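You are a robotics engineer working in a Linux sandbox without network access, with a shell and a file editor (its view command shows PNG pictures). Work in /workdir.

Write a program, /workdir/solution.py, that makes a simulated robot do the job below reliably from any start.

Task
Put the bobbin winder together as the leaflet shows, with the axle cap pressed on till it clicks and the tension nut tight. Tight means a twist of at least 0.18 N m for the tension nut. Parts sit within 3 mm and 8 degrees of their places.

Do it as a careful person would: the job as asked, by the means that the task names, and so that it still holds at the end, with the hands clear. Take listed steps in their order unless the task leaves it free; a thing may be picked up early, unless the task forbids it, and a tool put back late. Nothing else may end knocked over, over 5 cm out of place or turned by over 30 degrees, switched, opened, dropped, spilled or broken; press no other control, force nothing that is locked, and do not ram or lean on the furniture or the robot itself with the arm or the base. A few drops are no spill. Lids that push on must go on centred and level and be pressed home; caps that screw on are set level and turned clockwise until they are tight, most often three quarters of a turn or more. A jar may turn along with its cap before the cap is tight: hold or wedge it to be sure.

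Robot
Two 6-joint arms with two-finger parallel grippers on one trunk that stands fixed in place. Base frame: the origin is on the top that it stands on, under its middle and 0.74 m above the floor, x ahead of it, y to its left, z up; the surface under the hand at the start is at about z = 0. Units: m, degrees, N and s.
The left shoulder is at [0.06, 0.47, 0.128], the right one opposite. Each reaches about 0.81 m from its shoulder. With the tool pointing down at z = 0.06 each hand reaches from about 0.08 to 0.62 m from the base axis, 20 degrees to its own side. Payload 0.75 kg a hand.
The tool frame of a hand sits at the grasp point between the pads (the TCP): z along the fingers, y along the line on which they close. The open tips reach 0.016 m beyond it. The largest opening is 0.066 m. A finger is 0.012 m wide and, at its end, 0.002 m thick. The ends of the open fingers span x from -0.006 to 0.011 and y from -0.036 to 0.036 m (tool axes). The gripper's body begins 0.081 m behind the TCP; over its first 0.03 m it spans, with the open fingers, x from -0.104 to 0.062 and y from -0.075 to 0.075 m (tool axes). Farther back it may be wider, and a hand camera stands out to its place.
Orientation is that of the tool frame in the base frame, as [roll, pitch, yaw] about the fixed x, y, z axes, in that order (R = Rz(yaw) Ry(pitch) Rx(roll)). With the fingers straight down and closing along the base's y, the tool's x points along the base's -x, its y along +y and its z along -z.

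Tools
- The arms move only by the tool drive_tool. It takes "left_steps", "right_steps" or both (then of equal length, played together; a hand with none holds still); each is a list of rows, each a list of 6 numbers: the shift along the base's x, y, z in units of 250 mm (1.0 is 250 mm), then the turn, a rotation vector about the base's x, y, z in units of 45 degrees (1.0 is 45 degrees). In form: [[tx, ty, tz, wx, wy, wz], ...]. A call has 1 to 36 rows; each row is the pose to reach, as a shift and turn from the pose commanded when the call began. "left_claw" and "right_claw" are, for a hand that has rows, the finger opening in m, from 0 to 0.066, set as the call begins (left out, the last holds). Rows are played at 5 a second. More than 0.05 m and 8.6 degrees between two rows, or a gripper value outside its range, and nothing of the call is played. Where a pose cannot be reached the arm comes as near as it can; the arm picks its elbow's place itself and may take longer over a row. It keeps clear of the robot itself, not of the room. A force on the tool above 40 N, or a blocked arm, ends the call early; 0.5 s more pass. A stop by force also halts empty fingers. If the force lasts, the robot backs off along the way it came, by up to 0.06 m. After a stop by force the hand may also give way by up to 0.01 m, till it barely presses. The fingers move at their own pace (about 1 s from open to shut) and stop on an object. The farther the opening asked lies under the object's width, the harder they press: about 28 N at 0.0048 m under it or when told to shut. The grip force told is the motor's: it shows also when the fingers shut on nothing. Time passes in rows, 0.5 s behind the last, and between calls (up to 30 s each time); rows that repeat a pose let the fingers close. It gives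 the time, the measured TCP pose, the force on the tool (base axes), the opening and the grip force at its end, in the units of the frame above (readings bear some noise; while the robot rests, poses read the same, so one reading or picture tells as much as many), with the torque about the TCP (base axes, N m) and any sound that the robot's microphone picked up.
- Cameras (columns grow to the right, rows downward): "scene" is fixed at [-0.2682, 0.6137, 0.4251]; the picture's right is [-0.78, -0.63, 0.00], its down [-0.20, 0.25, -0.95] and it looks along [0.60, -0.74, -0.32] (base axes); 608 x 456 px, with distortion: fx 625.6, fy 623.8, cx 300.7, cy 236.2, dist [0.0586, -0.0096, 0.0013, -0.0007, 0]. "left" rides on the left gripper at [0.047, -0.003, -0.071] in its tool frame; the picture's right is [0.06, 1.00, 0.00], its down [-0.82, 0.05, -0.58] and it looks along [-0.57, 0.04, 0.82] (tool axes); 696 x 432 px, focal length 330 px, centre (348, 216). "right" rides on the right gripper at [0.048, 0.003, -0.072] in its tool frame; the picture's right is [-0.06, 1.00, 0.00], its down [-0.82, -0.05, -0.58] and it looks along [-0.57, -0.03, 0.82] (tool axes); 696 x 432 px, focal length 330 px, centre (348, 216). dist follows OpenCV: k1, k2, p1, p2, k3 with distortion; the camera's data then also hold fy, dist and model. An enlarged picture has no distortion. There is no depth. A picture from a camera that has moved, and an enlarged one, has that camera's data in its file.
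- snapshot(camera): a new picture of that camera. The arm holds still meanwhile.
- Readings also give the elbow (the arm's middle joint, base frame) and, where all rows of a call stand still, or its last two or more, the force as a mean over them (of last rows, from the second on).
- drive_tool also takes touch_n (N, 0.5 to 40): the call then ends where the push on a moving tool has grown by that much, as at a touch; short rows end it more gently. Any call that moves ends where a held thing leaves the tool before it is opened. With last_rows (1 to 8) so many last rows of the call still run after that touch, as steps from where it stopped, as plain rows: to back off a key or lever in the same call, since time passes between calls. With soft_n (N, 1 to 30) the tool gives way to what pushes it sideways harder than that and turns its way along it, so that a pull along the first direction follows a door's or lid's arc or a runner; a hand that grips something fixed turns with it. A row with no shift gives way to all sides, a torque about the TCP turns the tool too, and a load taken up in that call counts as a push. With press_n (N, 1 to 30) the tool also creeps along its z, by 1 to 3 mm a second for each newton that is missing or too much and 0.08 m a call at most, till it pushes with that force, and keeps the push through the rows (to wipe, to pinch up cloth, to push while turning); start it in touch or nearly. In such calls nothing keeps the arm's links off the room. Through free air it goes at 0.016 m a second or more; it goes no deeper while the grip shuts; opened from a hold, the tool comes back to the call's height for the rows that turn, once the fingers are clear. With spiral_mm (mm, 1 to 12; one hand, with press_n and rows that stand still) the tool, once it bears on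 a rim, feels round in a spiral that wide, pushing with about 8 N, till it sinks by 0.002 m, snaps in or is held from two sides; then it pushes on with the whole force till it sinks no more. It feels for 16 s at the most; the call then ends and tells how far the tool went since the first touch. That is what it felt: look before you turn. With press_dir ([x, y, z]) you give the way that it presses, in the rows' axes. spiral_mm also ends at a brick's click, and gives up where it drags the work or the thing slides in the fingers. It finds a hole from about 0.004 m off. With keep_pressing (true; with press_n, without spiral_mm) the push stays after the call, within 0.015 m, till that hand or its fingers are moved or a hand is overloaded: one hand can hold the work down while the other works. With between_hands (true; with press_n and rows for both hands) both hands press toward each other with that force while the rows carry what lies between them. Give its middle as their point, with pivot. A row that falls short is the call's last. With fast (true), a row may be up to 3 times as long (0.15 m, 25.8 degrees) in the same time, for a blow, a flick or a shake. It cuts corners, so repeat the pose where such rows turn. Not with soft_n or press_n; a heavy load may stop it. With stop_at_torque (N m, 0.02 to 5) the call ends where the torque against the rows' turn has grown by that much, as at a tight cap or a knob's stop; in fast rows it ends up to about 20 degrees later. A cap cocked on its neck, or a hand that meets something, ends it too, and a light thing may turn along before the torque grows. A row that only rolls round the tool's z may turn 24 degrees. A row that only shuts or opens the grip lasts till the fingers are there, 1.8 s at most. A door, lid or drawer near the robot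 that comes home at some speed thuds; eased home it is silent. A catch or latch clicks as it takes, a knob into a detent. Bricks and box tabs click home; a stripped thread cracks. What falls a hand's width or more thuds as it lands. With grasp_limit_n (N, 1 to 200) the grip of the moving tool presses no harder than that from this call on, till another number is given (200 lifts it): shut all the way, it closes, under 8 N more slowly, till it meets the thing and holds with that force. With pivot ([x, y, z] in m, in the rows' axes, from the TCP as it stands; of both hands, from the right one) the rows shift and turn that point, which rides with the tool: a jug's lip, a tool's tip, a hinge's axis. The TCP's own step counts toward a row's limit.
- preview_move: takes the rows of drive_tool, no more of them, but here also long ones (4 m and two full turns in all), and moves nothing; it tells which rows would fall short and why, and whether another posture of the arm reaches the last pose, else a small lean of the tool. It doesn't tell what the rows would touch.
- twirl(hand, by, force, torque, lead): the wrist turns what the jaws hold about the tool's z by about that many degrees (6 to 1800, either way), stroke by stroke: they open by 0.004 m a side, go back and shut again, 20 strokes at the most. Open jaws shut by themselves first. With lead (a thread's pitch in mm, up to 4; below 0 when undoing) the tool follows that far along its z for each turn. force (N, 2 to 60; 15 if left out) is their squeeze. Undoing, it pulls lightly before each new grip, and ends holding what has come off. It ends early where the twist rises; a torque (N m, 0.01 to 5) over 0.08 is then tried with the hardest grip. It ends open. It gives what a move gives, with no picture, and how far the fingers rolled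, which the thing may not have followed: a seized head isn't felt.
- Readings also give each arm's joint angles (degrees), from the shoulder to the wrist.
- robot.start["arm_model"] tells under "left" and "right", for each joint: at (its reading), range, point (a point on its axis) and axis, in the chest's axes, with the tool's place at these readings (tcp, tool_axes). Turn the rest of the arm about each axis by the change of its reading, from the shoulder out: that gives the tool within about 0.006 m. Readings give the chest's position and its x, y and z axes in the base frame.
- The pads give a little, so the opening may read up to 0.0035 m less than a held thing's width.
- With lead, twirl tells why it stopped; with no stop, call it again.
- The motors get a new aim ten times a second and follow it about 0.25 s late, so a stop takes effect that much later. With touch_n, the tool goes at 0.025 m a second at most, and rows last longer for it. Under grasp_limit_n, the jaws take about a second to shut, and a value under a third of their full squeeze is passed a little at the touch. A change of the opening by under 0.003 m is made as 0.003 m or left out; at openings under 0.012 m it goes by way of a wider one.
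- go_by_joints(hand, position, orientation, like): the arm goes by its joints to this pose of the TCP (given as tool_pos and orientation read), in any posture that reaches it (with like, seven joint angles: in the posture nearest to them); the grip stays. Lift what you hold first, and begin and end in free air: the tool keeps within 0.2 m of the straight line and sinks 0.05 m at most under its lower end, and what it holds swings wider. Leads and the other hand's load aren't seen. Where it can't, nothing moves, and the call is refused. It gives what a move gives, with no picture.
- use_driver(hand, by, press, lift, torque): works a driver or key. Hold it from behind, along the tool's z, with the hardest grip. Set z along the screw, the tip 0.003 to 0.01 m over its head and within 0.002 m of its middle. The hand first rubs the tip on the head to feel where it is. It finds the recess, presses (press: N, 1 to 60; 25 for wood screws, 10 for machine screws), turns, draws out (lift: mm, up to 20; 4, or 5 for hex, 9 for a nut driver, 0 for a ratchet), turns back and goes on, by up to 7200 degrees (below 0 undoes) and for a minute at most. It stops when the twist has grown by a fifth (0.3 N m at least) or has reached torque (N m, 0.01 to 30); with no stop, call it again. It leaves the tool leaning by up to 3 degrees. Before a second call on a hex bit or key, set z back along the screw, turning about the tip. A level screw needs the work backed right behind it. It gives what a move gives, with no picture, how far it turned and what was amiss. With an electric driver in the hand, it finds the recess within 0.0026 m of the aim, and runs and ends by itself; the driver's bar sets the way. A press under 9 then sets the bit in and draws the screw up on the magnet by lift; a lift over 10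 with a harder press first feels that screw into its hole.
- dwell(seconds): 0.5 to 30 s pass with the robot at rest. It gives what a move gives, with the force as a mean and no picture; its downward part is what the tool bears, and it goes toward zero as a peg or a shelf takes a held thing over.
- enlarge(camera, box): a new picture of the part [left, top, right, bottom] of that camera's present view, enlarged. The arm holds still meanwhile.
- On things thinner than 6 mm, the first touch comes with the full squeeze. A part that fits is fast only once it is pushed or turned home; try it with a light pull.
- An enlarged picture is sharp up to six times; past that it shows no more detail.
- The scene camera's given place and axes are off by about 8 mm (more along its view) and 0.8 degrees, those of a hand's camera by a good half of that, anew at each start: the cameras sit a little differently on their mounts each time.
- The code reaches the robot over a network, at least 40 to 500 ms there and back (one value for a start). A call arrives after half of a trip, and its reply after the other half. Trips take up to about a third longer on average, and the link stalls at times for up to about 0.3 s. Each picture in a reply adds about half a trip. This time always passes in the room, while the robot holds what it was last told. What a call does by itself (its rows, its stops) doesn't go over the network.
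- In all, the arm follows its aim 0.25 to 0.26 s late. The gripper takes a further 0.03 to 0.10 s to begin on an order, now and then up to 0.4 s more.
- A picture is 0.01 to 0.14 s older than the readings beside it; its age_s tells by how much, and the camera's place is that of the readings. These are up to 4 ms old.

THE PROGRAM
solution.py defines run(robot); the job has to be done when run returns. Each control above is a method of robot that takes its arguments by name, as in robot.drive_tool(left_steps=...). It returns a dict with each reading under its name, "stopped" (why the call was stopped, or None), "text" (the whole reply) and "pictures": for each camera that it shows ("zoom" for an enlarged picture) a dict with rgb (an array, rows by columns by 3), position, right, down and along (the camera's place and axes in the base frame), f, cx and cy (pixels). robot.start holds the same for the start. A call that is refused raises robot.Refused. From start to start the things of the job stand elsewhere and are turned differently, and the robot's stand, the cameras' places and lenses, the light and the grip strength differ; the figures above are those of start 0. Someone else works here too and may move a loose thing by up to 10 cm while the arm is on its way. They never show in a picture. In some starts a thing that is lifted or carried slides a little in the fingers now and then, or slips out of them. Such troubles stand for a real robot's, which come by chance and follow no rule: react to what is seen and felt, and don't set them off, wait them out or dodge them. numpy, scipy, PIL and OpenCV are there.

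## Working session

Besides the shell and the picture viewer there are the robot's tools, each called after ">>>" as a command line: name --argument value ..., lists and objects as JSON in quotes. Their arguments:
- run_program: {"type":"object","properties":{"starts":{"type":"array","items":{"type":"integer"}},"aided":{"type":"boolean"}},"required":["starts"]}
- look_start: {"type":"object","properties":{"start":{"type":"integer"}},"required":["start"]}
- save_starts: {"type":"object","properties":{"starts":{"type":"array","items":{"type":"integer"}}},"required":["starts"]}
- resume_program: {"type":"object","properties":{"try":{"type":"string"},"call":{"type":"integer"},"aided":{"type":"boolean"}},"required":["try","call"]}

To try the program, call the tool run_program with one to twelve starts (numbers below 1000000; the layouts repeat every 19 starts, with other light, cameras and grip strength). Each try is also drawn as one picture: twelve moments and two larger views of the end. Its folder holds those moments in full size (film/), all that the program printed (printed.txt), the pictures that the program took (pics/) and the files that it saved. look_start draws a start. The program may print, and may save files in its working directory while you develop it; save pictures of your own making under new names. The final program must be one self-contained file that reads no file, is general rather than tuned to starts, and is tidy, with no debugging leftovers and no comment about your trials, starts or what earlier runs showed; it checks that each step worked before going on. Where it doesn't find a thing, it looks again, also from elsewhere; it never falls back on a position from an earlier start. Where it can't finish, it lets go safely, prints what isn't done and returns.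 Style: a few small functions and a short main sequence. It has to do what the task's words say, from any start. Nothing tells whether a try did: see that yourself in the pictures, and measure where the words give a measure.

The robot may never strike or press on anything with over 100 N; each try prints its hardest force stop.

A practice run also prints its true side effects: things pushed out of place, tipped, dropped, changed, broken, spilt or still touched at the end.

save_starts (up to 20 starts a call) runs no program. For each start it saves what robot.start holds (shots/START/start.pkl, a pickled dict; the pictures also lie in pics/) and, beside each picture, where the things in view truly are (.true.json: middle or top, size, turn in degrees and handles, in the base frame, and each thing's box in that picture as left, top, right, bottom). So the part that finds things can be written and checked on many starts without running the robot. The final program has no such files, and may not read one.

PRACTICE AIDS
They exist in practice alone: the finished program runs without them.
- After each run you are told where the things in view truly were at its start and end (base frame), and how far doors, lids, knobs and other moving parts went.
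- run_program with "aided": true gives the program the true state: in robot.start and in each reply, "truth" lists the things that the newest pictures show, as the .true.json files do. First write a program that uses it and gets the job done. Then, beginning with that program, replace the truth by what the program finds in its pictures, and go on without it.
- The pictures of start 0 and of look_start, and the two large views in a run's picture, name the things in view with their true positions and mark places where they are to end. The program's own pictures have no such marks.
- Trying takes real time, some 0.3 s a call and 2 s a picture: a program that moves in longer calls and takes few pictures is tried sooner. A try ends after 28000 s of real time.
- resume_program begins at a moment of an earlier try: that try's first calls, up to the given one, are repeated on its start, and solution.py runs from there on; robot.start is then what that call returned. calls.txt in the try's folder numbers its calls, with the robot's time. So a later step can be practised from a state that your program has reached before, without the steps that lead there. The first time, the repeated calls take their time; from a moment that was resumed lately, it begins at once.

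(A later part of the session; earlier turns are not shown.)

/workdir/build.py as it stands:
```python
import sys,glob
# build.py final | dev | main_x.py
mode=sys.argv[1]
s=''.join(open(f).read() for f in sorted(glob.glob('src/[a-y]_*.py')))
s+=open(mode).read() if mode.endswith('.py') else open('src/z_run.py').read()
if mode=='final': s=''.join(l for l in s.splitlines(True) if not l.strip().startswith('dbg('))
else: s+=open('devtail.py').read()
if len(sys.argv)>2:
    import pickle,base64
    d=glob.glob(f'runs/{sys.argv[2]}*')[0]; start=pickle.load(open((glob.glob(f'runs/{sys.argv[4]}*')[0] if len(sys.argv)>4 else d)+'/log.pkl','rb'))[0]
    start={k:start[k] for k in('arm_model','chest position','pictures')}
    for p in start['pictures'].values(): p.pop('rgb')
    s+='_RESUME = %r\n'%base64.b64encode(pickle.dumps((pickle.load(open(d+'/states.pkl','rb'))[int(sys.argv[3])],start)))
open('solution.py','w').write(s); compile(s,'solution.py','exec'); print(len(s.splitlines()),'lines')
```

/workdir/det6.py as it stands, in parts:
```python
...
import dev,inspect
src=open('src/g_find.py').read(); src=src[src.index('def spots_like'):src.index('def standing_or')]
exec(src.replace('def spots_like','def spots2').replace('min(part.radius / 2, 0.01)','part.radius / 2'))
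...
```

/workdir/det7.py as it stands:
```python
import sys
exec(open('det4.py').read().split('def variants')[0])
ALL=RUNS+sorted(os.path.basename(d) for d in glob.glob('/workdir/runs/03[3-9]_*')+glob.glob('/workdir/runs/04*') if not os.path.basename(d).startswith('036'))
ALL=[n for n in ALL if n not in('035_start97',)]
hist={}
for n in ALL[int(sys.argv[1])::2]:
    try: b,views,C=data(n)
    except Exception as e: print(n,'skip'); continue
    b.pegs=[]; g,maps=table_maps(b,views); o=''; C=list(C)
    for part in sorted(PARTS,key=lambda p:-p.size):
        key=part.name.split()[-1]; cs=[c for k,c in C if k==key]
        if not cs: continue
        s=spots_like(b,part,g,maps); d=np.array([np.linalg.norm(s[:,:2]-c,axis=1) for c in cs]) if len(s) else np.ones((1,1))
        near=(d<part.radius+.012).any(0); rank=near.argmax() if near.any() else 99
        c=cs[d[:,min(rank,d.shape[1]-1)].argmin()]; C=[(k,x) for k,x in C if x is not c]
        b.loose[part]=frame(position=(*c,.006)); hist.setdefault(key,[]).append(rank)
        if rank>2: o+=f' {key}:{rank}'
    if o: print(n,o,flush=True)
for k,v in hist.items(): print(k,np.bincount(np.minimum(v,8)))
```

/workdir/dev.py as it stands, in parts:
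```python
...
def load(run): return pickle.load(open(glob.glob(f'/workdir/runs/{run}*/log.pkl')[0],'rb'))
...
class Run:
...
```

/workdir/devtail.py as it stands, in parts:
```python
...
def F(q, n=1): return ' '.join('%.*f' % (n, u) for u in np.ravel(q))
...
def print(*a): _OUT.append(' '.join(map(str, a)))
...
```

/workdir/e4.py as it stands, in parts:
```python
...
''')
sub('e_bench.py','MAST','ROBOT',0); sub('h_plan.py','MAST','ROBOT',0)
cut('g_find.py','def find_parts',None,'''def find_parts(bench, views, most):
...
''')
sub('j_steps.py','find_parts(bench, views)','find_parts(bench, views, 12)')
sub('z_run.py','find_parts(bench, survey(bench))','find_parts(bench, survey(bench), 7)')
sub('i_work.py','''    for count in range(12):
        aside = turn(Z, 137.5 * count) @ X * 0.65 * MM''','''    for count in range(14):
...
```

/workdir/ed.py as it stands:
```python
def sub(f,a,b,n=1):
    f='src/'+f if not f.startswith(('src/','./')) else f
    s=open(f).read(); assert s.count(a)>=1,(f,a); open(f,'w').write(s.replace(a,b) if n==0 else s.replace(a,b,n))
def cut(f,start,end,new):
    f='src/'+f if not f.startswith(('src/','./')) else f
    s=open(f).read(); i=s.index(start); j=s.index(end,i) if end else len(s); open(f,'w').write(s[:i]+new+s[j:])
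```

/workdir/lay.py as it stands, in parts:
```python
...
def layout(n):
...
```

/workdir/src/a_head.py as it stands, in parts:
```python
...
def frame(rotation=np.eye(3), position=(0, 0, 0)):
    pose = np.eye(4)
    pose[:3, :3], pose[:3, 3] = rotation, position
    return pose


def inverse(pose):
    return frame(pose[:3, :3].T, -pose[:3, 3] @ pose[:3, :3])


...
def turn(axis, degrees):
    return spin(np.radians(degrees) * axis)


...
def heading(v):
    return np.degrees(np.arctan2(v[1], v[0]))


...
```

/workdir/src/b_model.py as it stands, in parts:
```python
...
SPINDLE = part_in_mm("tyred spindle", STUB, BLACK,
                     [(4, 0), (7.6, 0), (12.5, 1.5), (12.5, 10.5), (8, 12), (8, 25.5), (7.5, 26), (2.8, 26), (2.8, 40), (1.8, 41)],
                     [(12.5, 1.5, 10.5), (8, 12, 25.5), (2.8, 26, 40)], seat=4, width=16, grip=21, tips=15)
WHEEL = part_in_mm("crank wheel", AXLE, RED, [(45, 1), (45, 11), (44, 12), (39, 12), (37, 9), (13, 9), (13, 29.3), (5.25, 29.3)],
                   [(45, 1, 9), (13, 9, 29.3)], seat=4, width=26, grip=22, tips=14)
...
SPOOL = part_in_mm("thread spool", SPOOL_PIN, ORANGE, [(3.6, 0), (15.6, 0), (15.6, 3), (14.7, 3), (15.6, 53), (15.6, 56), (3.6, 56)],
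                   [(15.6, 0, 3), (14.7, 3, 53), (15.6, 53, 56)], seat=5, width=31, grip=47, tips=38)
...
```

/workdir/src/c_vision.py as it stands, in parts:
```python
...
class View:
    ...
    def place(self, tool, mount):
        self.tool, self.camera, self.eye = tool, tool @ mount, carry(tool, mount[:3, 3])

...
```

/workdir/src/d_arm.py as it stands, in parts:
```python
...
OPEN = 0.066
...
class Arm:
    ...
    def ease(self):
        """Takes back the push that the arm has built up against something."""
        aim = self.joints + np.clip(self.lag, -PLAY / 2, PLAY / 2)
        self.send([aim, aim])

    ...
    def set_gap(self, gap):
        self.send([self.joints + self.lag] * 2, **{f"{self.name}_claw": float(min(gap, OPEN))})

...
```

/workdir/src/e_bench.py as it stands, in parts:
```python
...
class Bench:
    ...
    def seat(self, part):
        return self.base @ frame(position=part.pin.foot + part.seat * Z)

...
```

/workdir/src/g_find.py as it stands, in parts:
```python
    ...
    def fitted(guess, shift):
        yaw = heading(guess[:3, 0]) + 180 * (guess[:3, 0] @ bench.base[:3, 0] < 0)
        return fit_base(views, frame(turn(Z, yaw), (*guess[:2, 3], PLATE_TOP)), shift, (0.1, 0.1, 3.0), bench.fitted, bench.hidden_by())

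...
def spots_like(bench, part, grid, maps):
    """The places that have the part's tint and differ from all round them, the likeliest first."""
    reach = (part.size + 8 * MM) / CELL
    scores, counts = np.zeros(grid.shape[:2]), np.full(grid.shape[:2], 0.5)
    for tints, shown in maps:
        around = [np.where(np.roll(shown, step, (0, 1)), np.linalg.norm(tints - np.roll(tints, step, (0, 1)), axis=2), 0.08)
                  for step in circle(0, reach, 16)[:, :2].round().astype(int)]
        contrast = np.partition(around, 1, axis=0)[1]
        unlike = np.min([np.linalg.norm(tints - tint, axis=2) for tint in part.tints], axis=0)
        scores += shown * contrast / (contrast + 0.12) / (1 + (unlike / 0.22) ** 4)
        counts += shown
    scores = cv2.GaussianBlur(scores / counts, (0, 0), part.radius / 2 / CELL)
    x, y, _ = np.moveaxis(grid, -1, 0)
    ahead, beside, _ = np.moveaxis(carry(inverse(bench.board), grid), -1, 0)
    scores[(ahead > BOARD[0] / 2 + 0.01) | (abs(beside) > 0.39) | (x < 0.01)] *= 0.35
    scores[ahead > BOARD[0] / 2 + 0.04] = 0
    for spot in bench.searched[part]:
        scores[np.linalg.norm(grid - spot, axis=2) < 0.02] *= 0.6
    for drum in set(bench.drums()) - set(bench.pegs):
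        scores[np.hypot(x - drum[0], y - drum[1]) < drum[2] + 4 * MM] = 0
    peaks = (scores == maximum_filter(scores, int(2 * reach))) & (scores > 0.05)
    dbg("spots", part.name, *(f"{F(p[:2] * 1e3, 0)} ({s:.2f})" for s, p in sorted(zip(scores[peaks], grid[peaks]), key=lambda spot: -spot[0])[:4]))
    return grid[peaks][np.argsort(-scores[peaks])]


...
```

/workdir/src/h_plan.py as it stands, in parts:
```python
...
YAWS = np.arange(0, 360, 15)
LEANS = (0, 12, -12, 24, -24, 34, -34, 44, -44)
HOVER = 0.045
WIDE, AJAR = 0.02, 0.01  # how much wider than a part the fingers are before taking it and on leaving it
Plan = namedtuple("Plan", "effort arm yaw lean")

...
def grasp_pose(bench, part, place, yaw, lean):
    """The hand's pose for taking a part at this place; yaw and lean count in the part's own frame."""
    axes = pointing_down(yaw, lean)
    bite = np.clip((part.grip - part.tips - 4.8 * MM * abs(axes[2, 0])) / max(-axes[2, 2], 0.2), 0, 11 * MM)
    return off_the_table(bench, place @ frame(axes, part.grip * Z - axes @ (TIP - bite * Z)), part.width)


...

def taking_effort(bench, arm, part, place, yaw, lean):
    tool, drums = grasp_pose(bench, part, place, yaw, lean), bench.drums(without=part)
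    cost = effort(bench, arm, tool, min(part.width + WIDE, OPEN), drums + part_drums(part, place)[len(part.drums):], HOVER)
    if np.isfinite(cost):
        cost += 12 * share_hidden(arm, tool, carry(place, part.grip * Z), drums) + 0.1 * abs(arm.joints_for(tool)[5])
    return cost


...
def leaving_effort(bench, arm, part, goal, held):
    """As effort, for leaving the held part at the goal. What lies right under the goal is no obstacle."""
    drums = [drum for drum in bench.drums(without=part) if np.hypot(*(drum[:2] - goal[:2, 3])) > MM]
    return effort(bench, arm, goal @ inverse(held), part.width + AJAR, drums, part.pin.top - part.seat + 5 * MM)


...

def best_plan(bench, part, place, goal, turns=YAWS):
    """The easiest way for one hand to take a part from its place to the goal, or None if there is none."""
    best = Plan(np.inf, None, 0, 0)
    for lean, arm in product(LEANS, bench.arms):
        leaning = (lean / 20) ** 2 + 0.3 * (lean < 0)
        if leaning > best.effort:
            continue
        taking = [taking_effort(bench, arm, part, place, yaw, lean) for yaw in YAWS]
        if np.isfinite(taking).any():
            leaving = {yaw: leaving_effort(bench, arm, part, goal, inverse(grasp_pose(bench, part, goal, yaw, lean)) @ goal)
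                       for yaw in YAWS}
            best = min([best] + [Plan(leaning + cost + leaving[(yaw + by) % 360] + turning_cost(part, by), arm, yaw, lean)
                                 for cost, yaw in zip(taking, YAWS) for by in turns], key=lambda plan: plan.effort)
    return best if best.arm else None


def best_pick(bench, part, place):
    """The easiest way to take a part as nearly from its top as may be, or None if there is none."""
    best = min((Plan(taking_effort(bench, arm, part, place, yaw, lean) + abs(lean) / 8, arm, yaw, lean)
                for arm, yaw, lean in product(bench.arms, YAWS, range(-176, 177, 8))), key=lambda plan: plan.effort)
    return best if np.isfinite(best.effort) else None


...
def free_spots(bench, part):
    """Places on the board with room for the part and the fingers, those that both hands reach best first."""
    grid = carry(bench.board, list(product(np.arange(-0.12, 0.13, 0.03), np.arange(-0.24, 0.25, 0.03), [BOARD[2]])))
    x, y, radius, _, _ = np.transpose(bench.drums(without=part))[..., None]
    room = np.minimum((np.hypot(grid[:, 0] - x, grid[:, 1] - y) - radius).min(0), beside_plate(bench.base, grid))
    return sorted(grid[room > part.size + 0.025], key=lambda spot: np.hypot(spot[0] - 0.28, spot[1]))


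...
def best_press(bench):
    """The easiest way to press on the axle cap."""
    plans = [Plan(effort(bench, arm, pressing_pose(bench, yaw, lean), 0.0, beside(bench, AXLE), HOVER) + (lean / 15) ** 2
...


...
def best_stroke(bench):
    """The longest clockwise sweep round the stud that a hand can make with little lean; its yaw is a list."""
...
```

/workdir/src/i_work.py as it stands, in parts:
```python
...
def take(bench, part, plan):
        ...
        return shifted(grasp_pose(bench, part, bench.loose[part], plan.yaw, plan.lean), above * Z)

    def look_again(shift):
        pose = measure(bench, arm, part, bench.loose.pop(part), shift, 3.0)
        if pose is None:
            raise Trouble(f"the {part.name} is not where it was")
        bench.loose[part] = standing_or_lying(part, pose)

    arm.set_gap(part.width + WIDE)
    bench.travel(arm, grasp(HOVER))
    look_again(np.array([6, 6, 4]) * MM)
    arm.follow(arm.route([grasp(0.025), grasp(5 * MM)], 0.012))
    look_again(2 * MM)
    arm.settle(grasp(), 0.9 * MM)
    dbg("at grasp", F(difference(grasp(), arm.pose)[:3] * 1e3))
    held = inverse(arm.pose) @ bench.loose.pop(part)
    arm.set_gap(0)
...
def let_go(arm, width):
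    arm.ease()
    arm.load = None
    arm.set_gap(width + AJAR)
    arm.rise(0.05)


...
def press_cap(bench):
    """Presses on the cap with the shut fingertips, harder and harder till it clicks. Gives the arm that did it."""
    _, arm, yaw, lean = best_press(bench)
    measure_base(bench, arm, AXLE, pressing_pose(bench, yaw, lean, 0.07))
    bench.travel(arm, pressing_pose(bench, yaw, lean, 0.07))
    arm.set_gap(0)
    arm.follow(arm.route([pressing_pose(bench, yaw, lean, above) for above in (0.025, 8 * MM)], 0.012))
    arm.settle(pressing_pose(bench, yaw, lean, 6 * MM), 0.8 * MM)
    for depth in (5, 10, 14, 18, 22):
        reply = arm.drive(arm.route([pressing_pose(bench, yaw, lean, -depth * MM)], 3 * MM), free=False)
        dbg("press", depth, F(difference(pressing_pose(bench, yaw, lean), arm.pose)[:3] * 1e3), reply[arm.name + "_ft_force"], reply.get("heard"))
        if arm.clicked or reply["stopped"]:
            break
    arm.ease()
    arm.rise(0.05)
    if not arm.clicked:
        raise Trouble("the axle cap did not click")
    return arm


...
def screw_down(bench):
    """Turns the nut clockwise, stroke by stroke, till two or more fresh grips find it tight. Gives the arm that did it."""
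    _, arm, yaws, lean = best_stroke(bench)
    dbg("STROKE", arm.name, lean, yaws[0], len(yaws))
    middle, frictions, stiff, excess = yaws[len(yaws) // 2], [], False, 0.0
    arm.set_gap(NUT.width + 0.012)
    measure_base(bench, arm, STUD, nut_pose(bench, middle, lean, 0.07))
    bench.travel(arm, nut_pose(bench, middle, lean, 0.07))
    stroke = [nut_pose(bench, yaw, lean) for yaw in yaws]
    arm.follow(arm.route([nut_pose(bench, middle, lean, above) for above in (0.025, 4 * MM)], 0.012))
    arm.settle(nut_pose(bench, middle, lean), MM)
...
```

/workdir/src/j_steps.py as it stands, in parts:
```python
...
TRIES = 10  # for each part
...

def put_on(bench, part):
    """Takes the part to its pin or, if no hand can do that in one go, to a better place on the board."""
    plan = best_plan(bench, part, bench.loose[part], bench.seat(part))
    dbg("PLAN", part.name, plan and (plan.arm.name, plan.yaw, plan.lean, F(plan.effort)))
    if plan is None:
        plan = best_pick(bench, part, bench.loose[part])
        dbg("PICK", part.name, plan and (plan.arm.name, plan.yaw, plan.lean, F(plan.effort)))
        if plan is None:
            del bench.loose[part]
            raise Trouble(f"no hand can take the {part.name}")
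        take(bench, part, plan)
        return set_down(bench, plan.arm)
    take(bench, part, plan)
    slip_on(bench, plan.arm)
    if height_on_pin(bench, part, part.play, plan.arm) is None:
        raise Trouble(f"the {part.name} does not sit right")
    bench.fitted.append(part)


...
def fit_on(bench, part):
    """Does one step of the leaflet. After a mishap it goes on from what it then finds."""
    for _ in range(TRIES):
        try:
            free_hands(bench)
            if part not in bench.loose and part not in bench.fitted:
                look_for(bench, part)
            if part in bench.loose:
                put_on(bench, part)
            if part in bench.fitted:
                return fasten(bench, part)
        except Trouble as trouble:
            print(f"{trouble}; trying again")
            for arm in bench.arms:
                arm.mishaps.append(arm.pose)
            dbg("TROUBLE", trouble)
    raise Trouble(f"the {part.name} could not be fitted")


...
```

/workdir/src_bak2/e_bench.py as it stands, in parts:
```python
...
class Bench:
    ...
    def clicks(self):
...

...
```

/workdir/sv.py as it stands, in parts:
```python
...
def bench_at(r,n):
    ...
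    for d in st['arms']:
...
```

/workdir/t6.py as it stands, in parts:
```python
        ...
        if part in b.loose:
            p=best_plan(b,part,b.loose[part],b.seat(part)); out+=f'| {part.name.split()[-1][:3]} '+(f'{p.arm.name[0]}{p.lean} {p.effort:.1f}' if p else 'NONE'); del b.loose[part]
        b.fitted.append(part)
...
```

View /workdir/v/a.png

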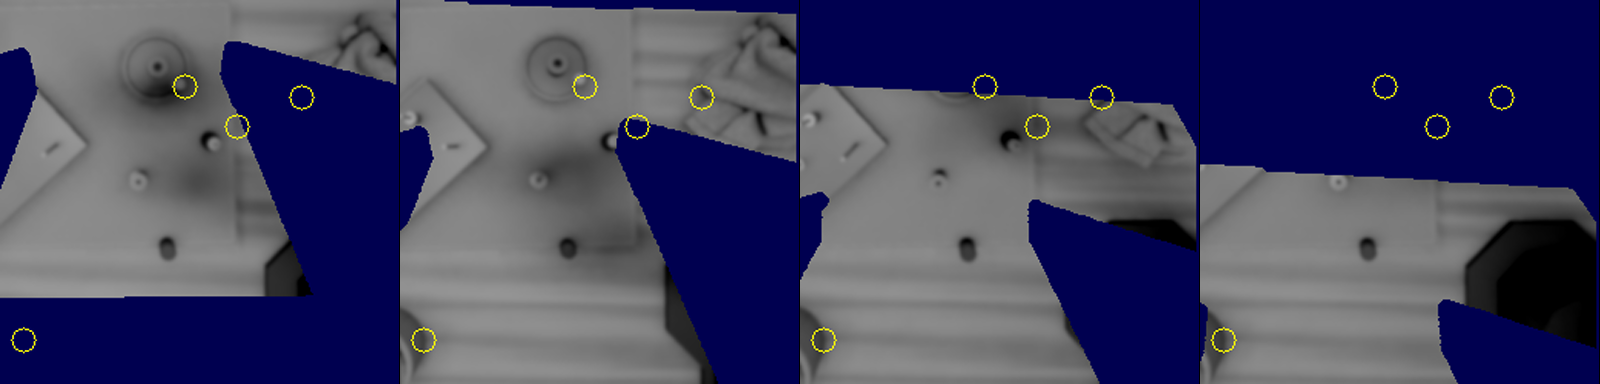

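```bash
cd /workdir && python3 - <<'E'
from ed import *
sub('g_find.py','''maximum_filter(scores, int(2 * reach))''','''maximum_filter(scores, int(1.3 * reach))''')
E
(timeout 570 python3 det7.py 0 > v/d0.txt 2>&1 &); timeout 570 python3 det7.py 1; sleep 20; cat v/d0.txt
```

```text
033_start57  spindle:7
wheel [33]
spool [33]
spindle [ 6 26  0  0  0  0  0  1]
felt [33]
disc [65  1]
nut [25  8]
cap [33]
bobbin [33]
028_start19  spindle:7
035_start95  spindle:99
wheel [33]
spool [33]
spindle [ 9 21  1  0  0  0  0  1  1]
felt [33]
disc [65  1]
nut [22 11]
cap [33]
bobbin [32  0  1]
```

```bash
cd /workdir && python3 - <<'E'
from ed import *
sub('h_plan.py','''WIDE, AJAR = 0.02, 0.01  # how much wider than a part the fingers are before taking it and on leaving it
Plan = namedtuple("Plan", "effort arm yaw lean")''','''WIDE, AJAR = 0.02, 0.01  # how much wider than a part the fingers open to take it, and to leave it or where it is tight
Plan = namedtuple("Plan", "effort arm yaw lean spare", defaults=[WIDE])''')
sub('h_plan.py','def taking_effort(bench, arm, part, place, yaw, lean):','def taking_effort(bench, arm, part, place, yaw, lean, spare=WIDE):')
sub('h_plan.py','min(part.width + WIDE, OPEN), drums + part_drums','min(part.width + spare, OPEN), drums + part_drums')
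sub('h_plan.py','''    best = min((Plan(taking_effort(bench, arm, part, place, yaw, lean) + abs(lean) / 8, arm, yaw, lean)
                for arm, yaw, lean in product(bench.arms, YAWS, range(-176, 177, 8))), key=lambda plan: plan.effort)
''','''    plans = (Plan(taking_effort(bench, arm, part, place, yaw, lean, spare) + abs(lean) / 8 - 200 * spare, arm, yaw, lean, spare)
             for arm, yaw, lean, spare in product(bench.arms, YAWS, range(-176, 177, 8), (WIDE, AJAR)))
    best = min(plans, key=lambda plan: plan.effort)
''')
sub('i_work.py','arm.set_gap(part.width + WIDE)','arm.set_gap(part.width + plan.spare)')
sub('i_work.py','_, arm, yaw, lean = best_press(bench)','arm, yaw, lean = best_press(bench)[1:4]')
sub('i_work.py','_, arm, yaws, lean = best_stroke(bench)','arm, yaws, lean = best_stroke(bench)[1:4]')
E
python3 - <<'E'
from sv import *
r=Run('037_start6'); b=bench_at(r,609); b.loose.setdefault(SPOOL,pickle.load(open(r.dir+'/states.pkl','rb'))[909]['loose']['thread spool']); p=best_pick(b,SPOOL,b.loose[SPOOL]); print(p and (p.effort,p.arm.name,p[2:]))
E
for d in runs/03[3457]_*; do echo -n "${d:5}: "; grep -E "\] press" $d/dbg.txt | awk '{gsub(/[\[\],]/,""); printf "%s(%.0f,%.0f,%.1f;F%.0f%s) ", $3,$4,$5,$6,$9,($10!="None"?"*":"")}'; echo; done | cut -c1-230
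```

```text
(np.float64(1.5065979308509592), 'right', (np.int64(180), 40, 0.02))
033_start57: 5(-0,-0,0.3;F14) 
033_start59: 
033_start65: 
033_start71: 5(2,-2,2.2;F10) 10(2,-2,1.3;F14*) 
034_start72: 5(0,1,0.8;F13*) 
034_start73: 5(1,0,0.4;F10) 10(1,0,-0.4;F13*) 
034_start74: 5(0,1,-0.5;F12*) 
034_start75: 5(-0,0,0.1;F10*) 
034_start77: 5(0,-1,1.0;F14*) 
034_start78: 
034_start79: 5(-0,-0,-0.3;F12*) 
034_start80: 5(-0,2,0.4;F10) 10(-0,1,-0.6;F14*) 
034_start81: 5(1,-1,-0.6;F11*) 
034_start82: 5(0,0,-0.6;F14*) 
034_start83: 
034_start84: 5(1,0,0.4;F13) 10(1,1,0.5;F17) 14(1,1,0.4;F19) 18(1,1,0.4;F21) 22(1,1,0.3;F23) 
035_start101: 
035_start83: 5(0,1,-0.5;F11*) 
035_start85: 5(-1,1,0.9;F12*) 
035_start86: 5(1,1,1.6;F11*) 
035_start87: 5(-0,-0,0.5;F14*) 
035_start88: 5(-1,-0,1.5;F13) 10(-1,0,0.5;F17*) 
035_start89: 5(2,-1,0.2;F11) 10(2,-0,-0.0;F15) 14(1,-0,-0.1;F16) 18(1,-0,-0.1;F20) 22(1,-0,-0.3;F21) 5(3,2,0.1;F12) 10(2,3,0.0;F15) 14(2,2,-0.0;F15) 18(1,3,-0.6;F22*) 
035_start90: 5(1,1,1.2;F12*) 
035_start94: 5(-1,-0,0.6;F9*) 
035_start95: 
035_start96: 5(-1,-0,0.5;F12*) 
035_start97: 
037_start0: 5(-0,1,3.0;F4) 
037_start1: 
037_start11: 5(0,-0,0.9;F10) 10(-0,-0,-0.1;F14*) 
037_start3: 5(2,-1,-0.5;F12*) 
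037_start4: 
037_start6: 
037_start7: 5(-0,-1,0.7;F16*) 
037_start9: 5(0,0,0.7;F9*) 
```

```bash
cd /workdir && python3 - <<'E'
from ed import *
sub('i_work.py','''"""Presses on the cap with the shut fingertips, harder and harder till it clicks. Gives the arm that did it."""''','''"""Presses on the cap with the shut fingertips, harder each time, till it clicks. Gives the arm that did it."""''')
sub('i_work.py','''    for depth in (5, 10, 14, 18, 22):''','''    for depth in (6, 10, 13, 16, 19, 22):''')
sub('i_work.py','''        if arm.clicked or reply["stopped"]:
            break
    arm.ease()
''','''        arm.ease()
        if arm.clicked or reply["stopped"]:
            break
''')
E
python3 - <<'E'
from lay import *
b,T=layout(14); b.pegs=[]
for a in b.arms: a.load=None
del b.loose[SPINDLE]; b.fitted.append(SPINDLE); goal=b.seat(WHEEL)
print(F(goal[:3,3]*1e3),heading(goal[:3,0]),F(b.loose[WHEEL][:3,3]*1e3),heading(b.loose[WHEEL][:3,0]))
for arm in b.arms:
  for lean in LEANS:
    L=[(int(y),round(float(e),1)) for y in YAWS for e in [leaving_effort(b,arm,WHEEL,goal,inverse(grasp_pose(b,WHEEL,goal,y,lean))@goal)] if np.isfinite(e)]
    if L: print(arm.name,lean,L,'take',[int(y) for y in YAWS if np.isfinite(taking_effort(b,arm,WHEEL,b.loose[WHEEL],y,lean))])
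for s in free_spots(b,WHEEL)[:8]:
    o=F(s*1e3,0)
    for by in (0,45,-45,90,-90):
        b.loose[WHEEL]=frame(turn(Z,by)@goal[:3,:3],s); p=best_plan(b,WHEEL,b.loose[WHEEL],goal); o+=' | %s'%(p and '%s %d %d %.1f'%(p.arm.name[0],p.yaw,p.lean,p.effort))
    print(o)
E
```

```text
 421.3   93.6   30.0 83.0  412.0 -183.0    6.0 -131.0
left 0 [(0, 0.0), (15, 0.0), (30, 1.0), (75, 0.1), (90, 0.0), (105, 0.0), (120, 0.0), (135, 0.0), (150, 0.0), (165, 0.0), (180, 0.0), (195, 0.0), (210, 0.0), (225, 0.0), (240, 0.0), (255, 0.0), (270, 0.0), (285, 0.0), (300, 0.0), (315, 0.0), (330, 0.0), (345, 0.0)] take []
left 12 [(0, 0.0), (15, 0.0), (30, 0.0), (75, 0.0), (90, 0.0), (105, 0.0), (120, 0.0), (135, 0.0), (150, 0.0), (165, 0.0), (180, 0.1), (195, 0.3), (255, 0.6), (270, 0.4), (285, 0.2), (300, 0.1), (315, 0.0), (330, 0.0), (345, 0.0)] take []
left -12 [(0, 0.0), (15, 0.1), (75, 0.4), (90, 0.1), (105, 0.0), (120, 0.0), (135, 0.0), (150, 0.0), (165, 0.0), (180, 0.0), (195, 0.0), (210, 0.0), (225, 0.0), (240, 0.0), (255, 0.0), (270, 0.0), (285, 0.0), (300, 0.0), (315, 0.0), (330, 0.0), (345, 0.0)] take []
left 24 [(0, 0.0), (15, 0.0), (30, 0.0), (75, 0.0), (90, 0.0), (105, 0.0), (120, 0.1), (135, 0.7), (150, 0.2), (165, 0.5), (330, 0.0), (345, 0.0)] take []
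left -24 [(120, 0.1), (135, 0.0), (150, 0.0), (165, 0.0), (180, 0.0), (195, 0.0), (210, 0.0), (225, 0.0), (240, 0.0), (255, 0.0), (270, 0.0), (285, 0.0), (300, 0.1), (315, 0.0), (330, 0.0), (345, 0.2)] take []
left 34 [(0, 0.0), (15, 0.0), (30, 0.0), (60, 2.4), (75, 2.4), (90, 2.4), (105, 0.0), (120, 0.2), (135, 1.9), (150, 1.7), (330, 0.7), (345, 0.0)] take []
left -34 [(135, 0.9), (150, 0.0), (165, 0.0), (180, 0.0), (195, 0.0), (210, 0.0), (225, 0.0), (240, 0.0), (255, 0.0), (270, 0.0), (285, 0.0), (300, 0.1), (315, 0.3), (330, 0.0)] take []
left 44 [(0, 0.0), (15, 0.0), (30, 0.0), (105, 0.0), (120, 0.5), (135, 2.9), (150, 2.9), (345, 0.0)] take []
left -44 [(150, 2.3), (165, 0.0), (180, 0.0), (195, 0.0), (210, 0.0), (255, 0.6), (270, 1.5), (285, 0.0), (300, 0.4), (315, 1.6), (330, 0.5)] take []
right 34 [(135, 2.0)] take [0, 15, 195, 210]
right -34 [(0, 0.4), (315, 0.5), (330, 0.0), (345, 0.1)] take [15, 30, 45, 60, 165, 180, 195]
right 44 [(120, 0.5), (135, 2.9), (165, 3.0)] take []
right -44 [(0, 1.8), (15, 2.7), (300, 0.4), (315, 1.6), (330, 0.3), (345, 0.6)] take [30, 45, 60, 195]
   372   -152      6 | r 345 -34 3.4 | r 330 -34 3.4 | r 330 -34 3.4 | r 330 -34 3.5 | r 330 -34 3.4
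   402   -152      6 | r 330 -34 3.4 | r 330 -34 3.4 | r 345 -34 3.4 | r 330 -34 3.4 | r 345 -34 3.4
   372   -182      6 | r 345 -34 3.4 | r 330 -34 3.4 | r 345 -34 3.4 | r 330 -34 3.5 | r 330 -34 3.4
   432   -152      6 | r 330 -34 3.3 | r 330 -34 3.4 | r 345 -34 3.4 | r 300 -44 8.4 | r 330 -34 3.4
   222    208      6 | l 210 0 0.0 | l 180 0 0.0 | l 210 0 0.1 | l 150 0 0.0 | l 345 0 0.1
   402   -182      6 | r 330 -34 3.4 | r 330 -34 3.4 | r 345 -34 3.4 | r 330 -34 3.5 | r 330 -34 3.4
   222   -212      6 | r 0 -34 3.8 | r 330 -34 3.4 | r 45 -34 11.5 | r 330 -34 3.5 | r 300 -44 10.8
   342   -212      6 | r 345 -34 3.4 | r 330 -34 3.4 | r 330 -34 3.4 | r 330 -34 3.5 | r 330 -34 3.4
```

```bash
cd /workdir && python3 - <<'E'
from ed import *
sub('j_steps.py','''def put_on(bench, part):
    """Takes the part to its pin or, if no hand can do that in one go, to a better place on the board."""
    plan = best_plan(bench, part, bench.loose[part], bench.seat(part))
''','''def put_on(bench, part, turns):
    """Takes the part to its pin, turned by one of these, or, if no hand can do that in one go, to a better place."""
    plan = best_plan(bench, part, bench.loose[part], bench.seat(part), turns)
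''')
sub('j_steps.py','    for _ in range(TRIES):','    for count in range(TRIES):')
sub('j_steps.py','put_on(bench, part)\n','put_on(bench, part, [0] if part is WHEEL and count < 2 else YAWS)\n')
sub('h_plan.py','goal, turns=YAWS):','goal, turns):')
E
sed -i 's/b.seat(part)); out/b.seat(part),YAWS); out/' t6.py; python3 build.py dev
```

```text
1742 lines
```

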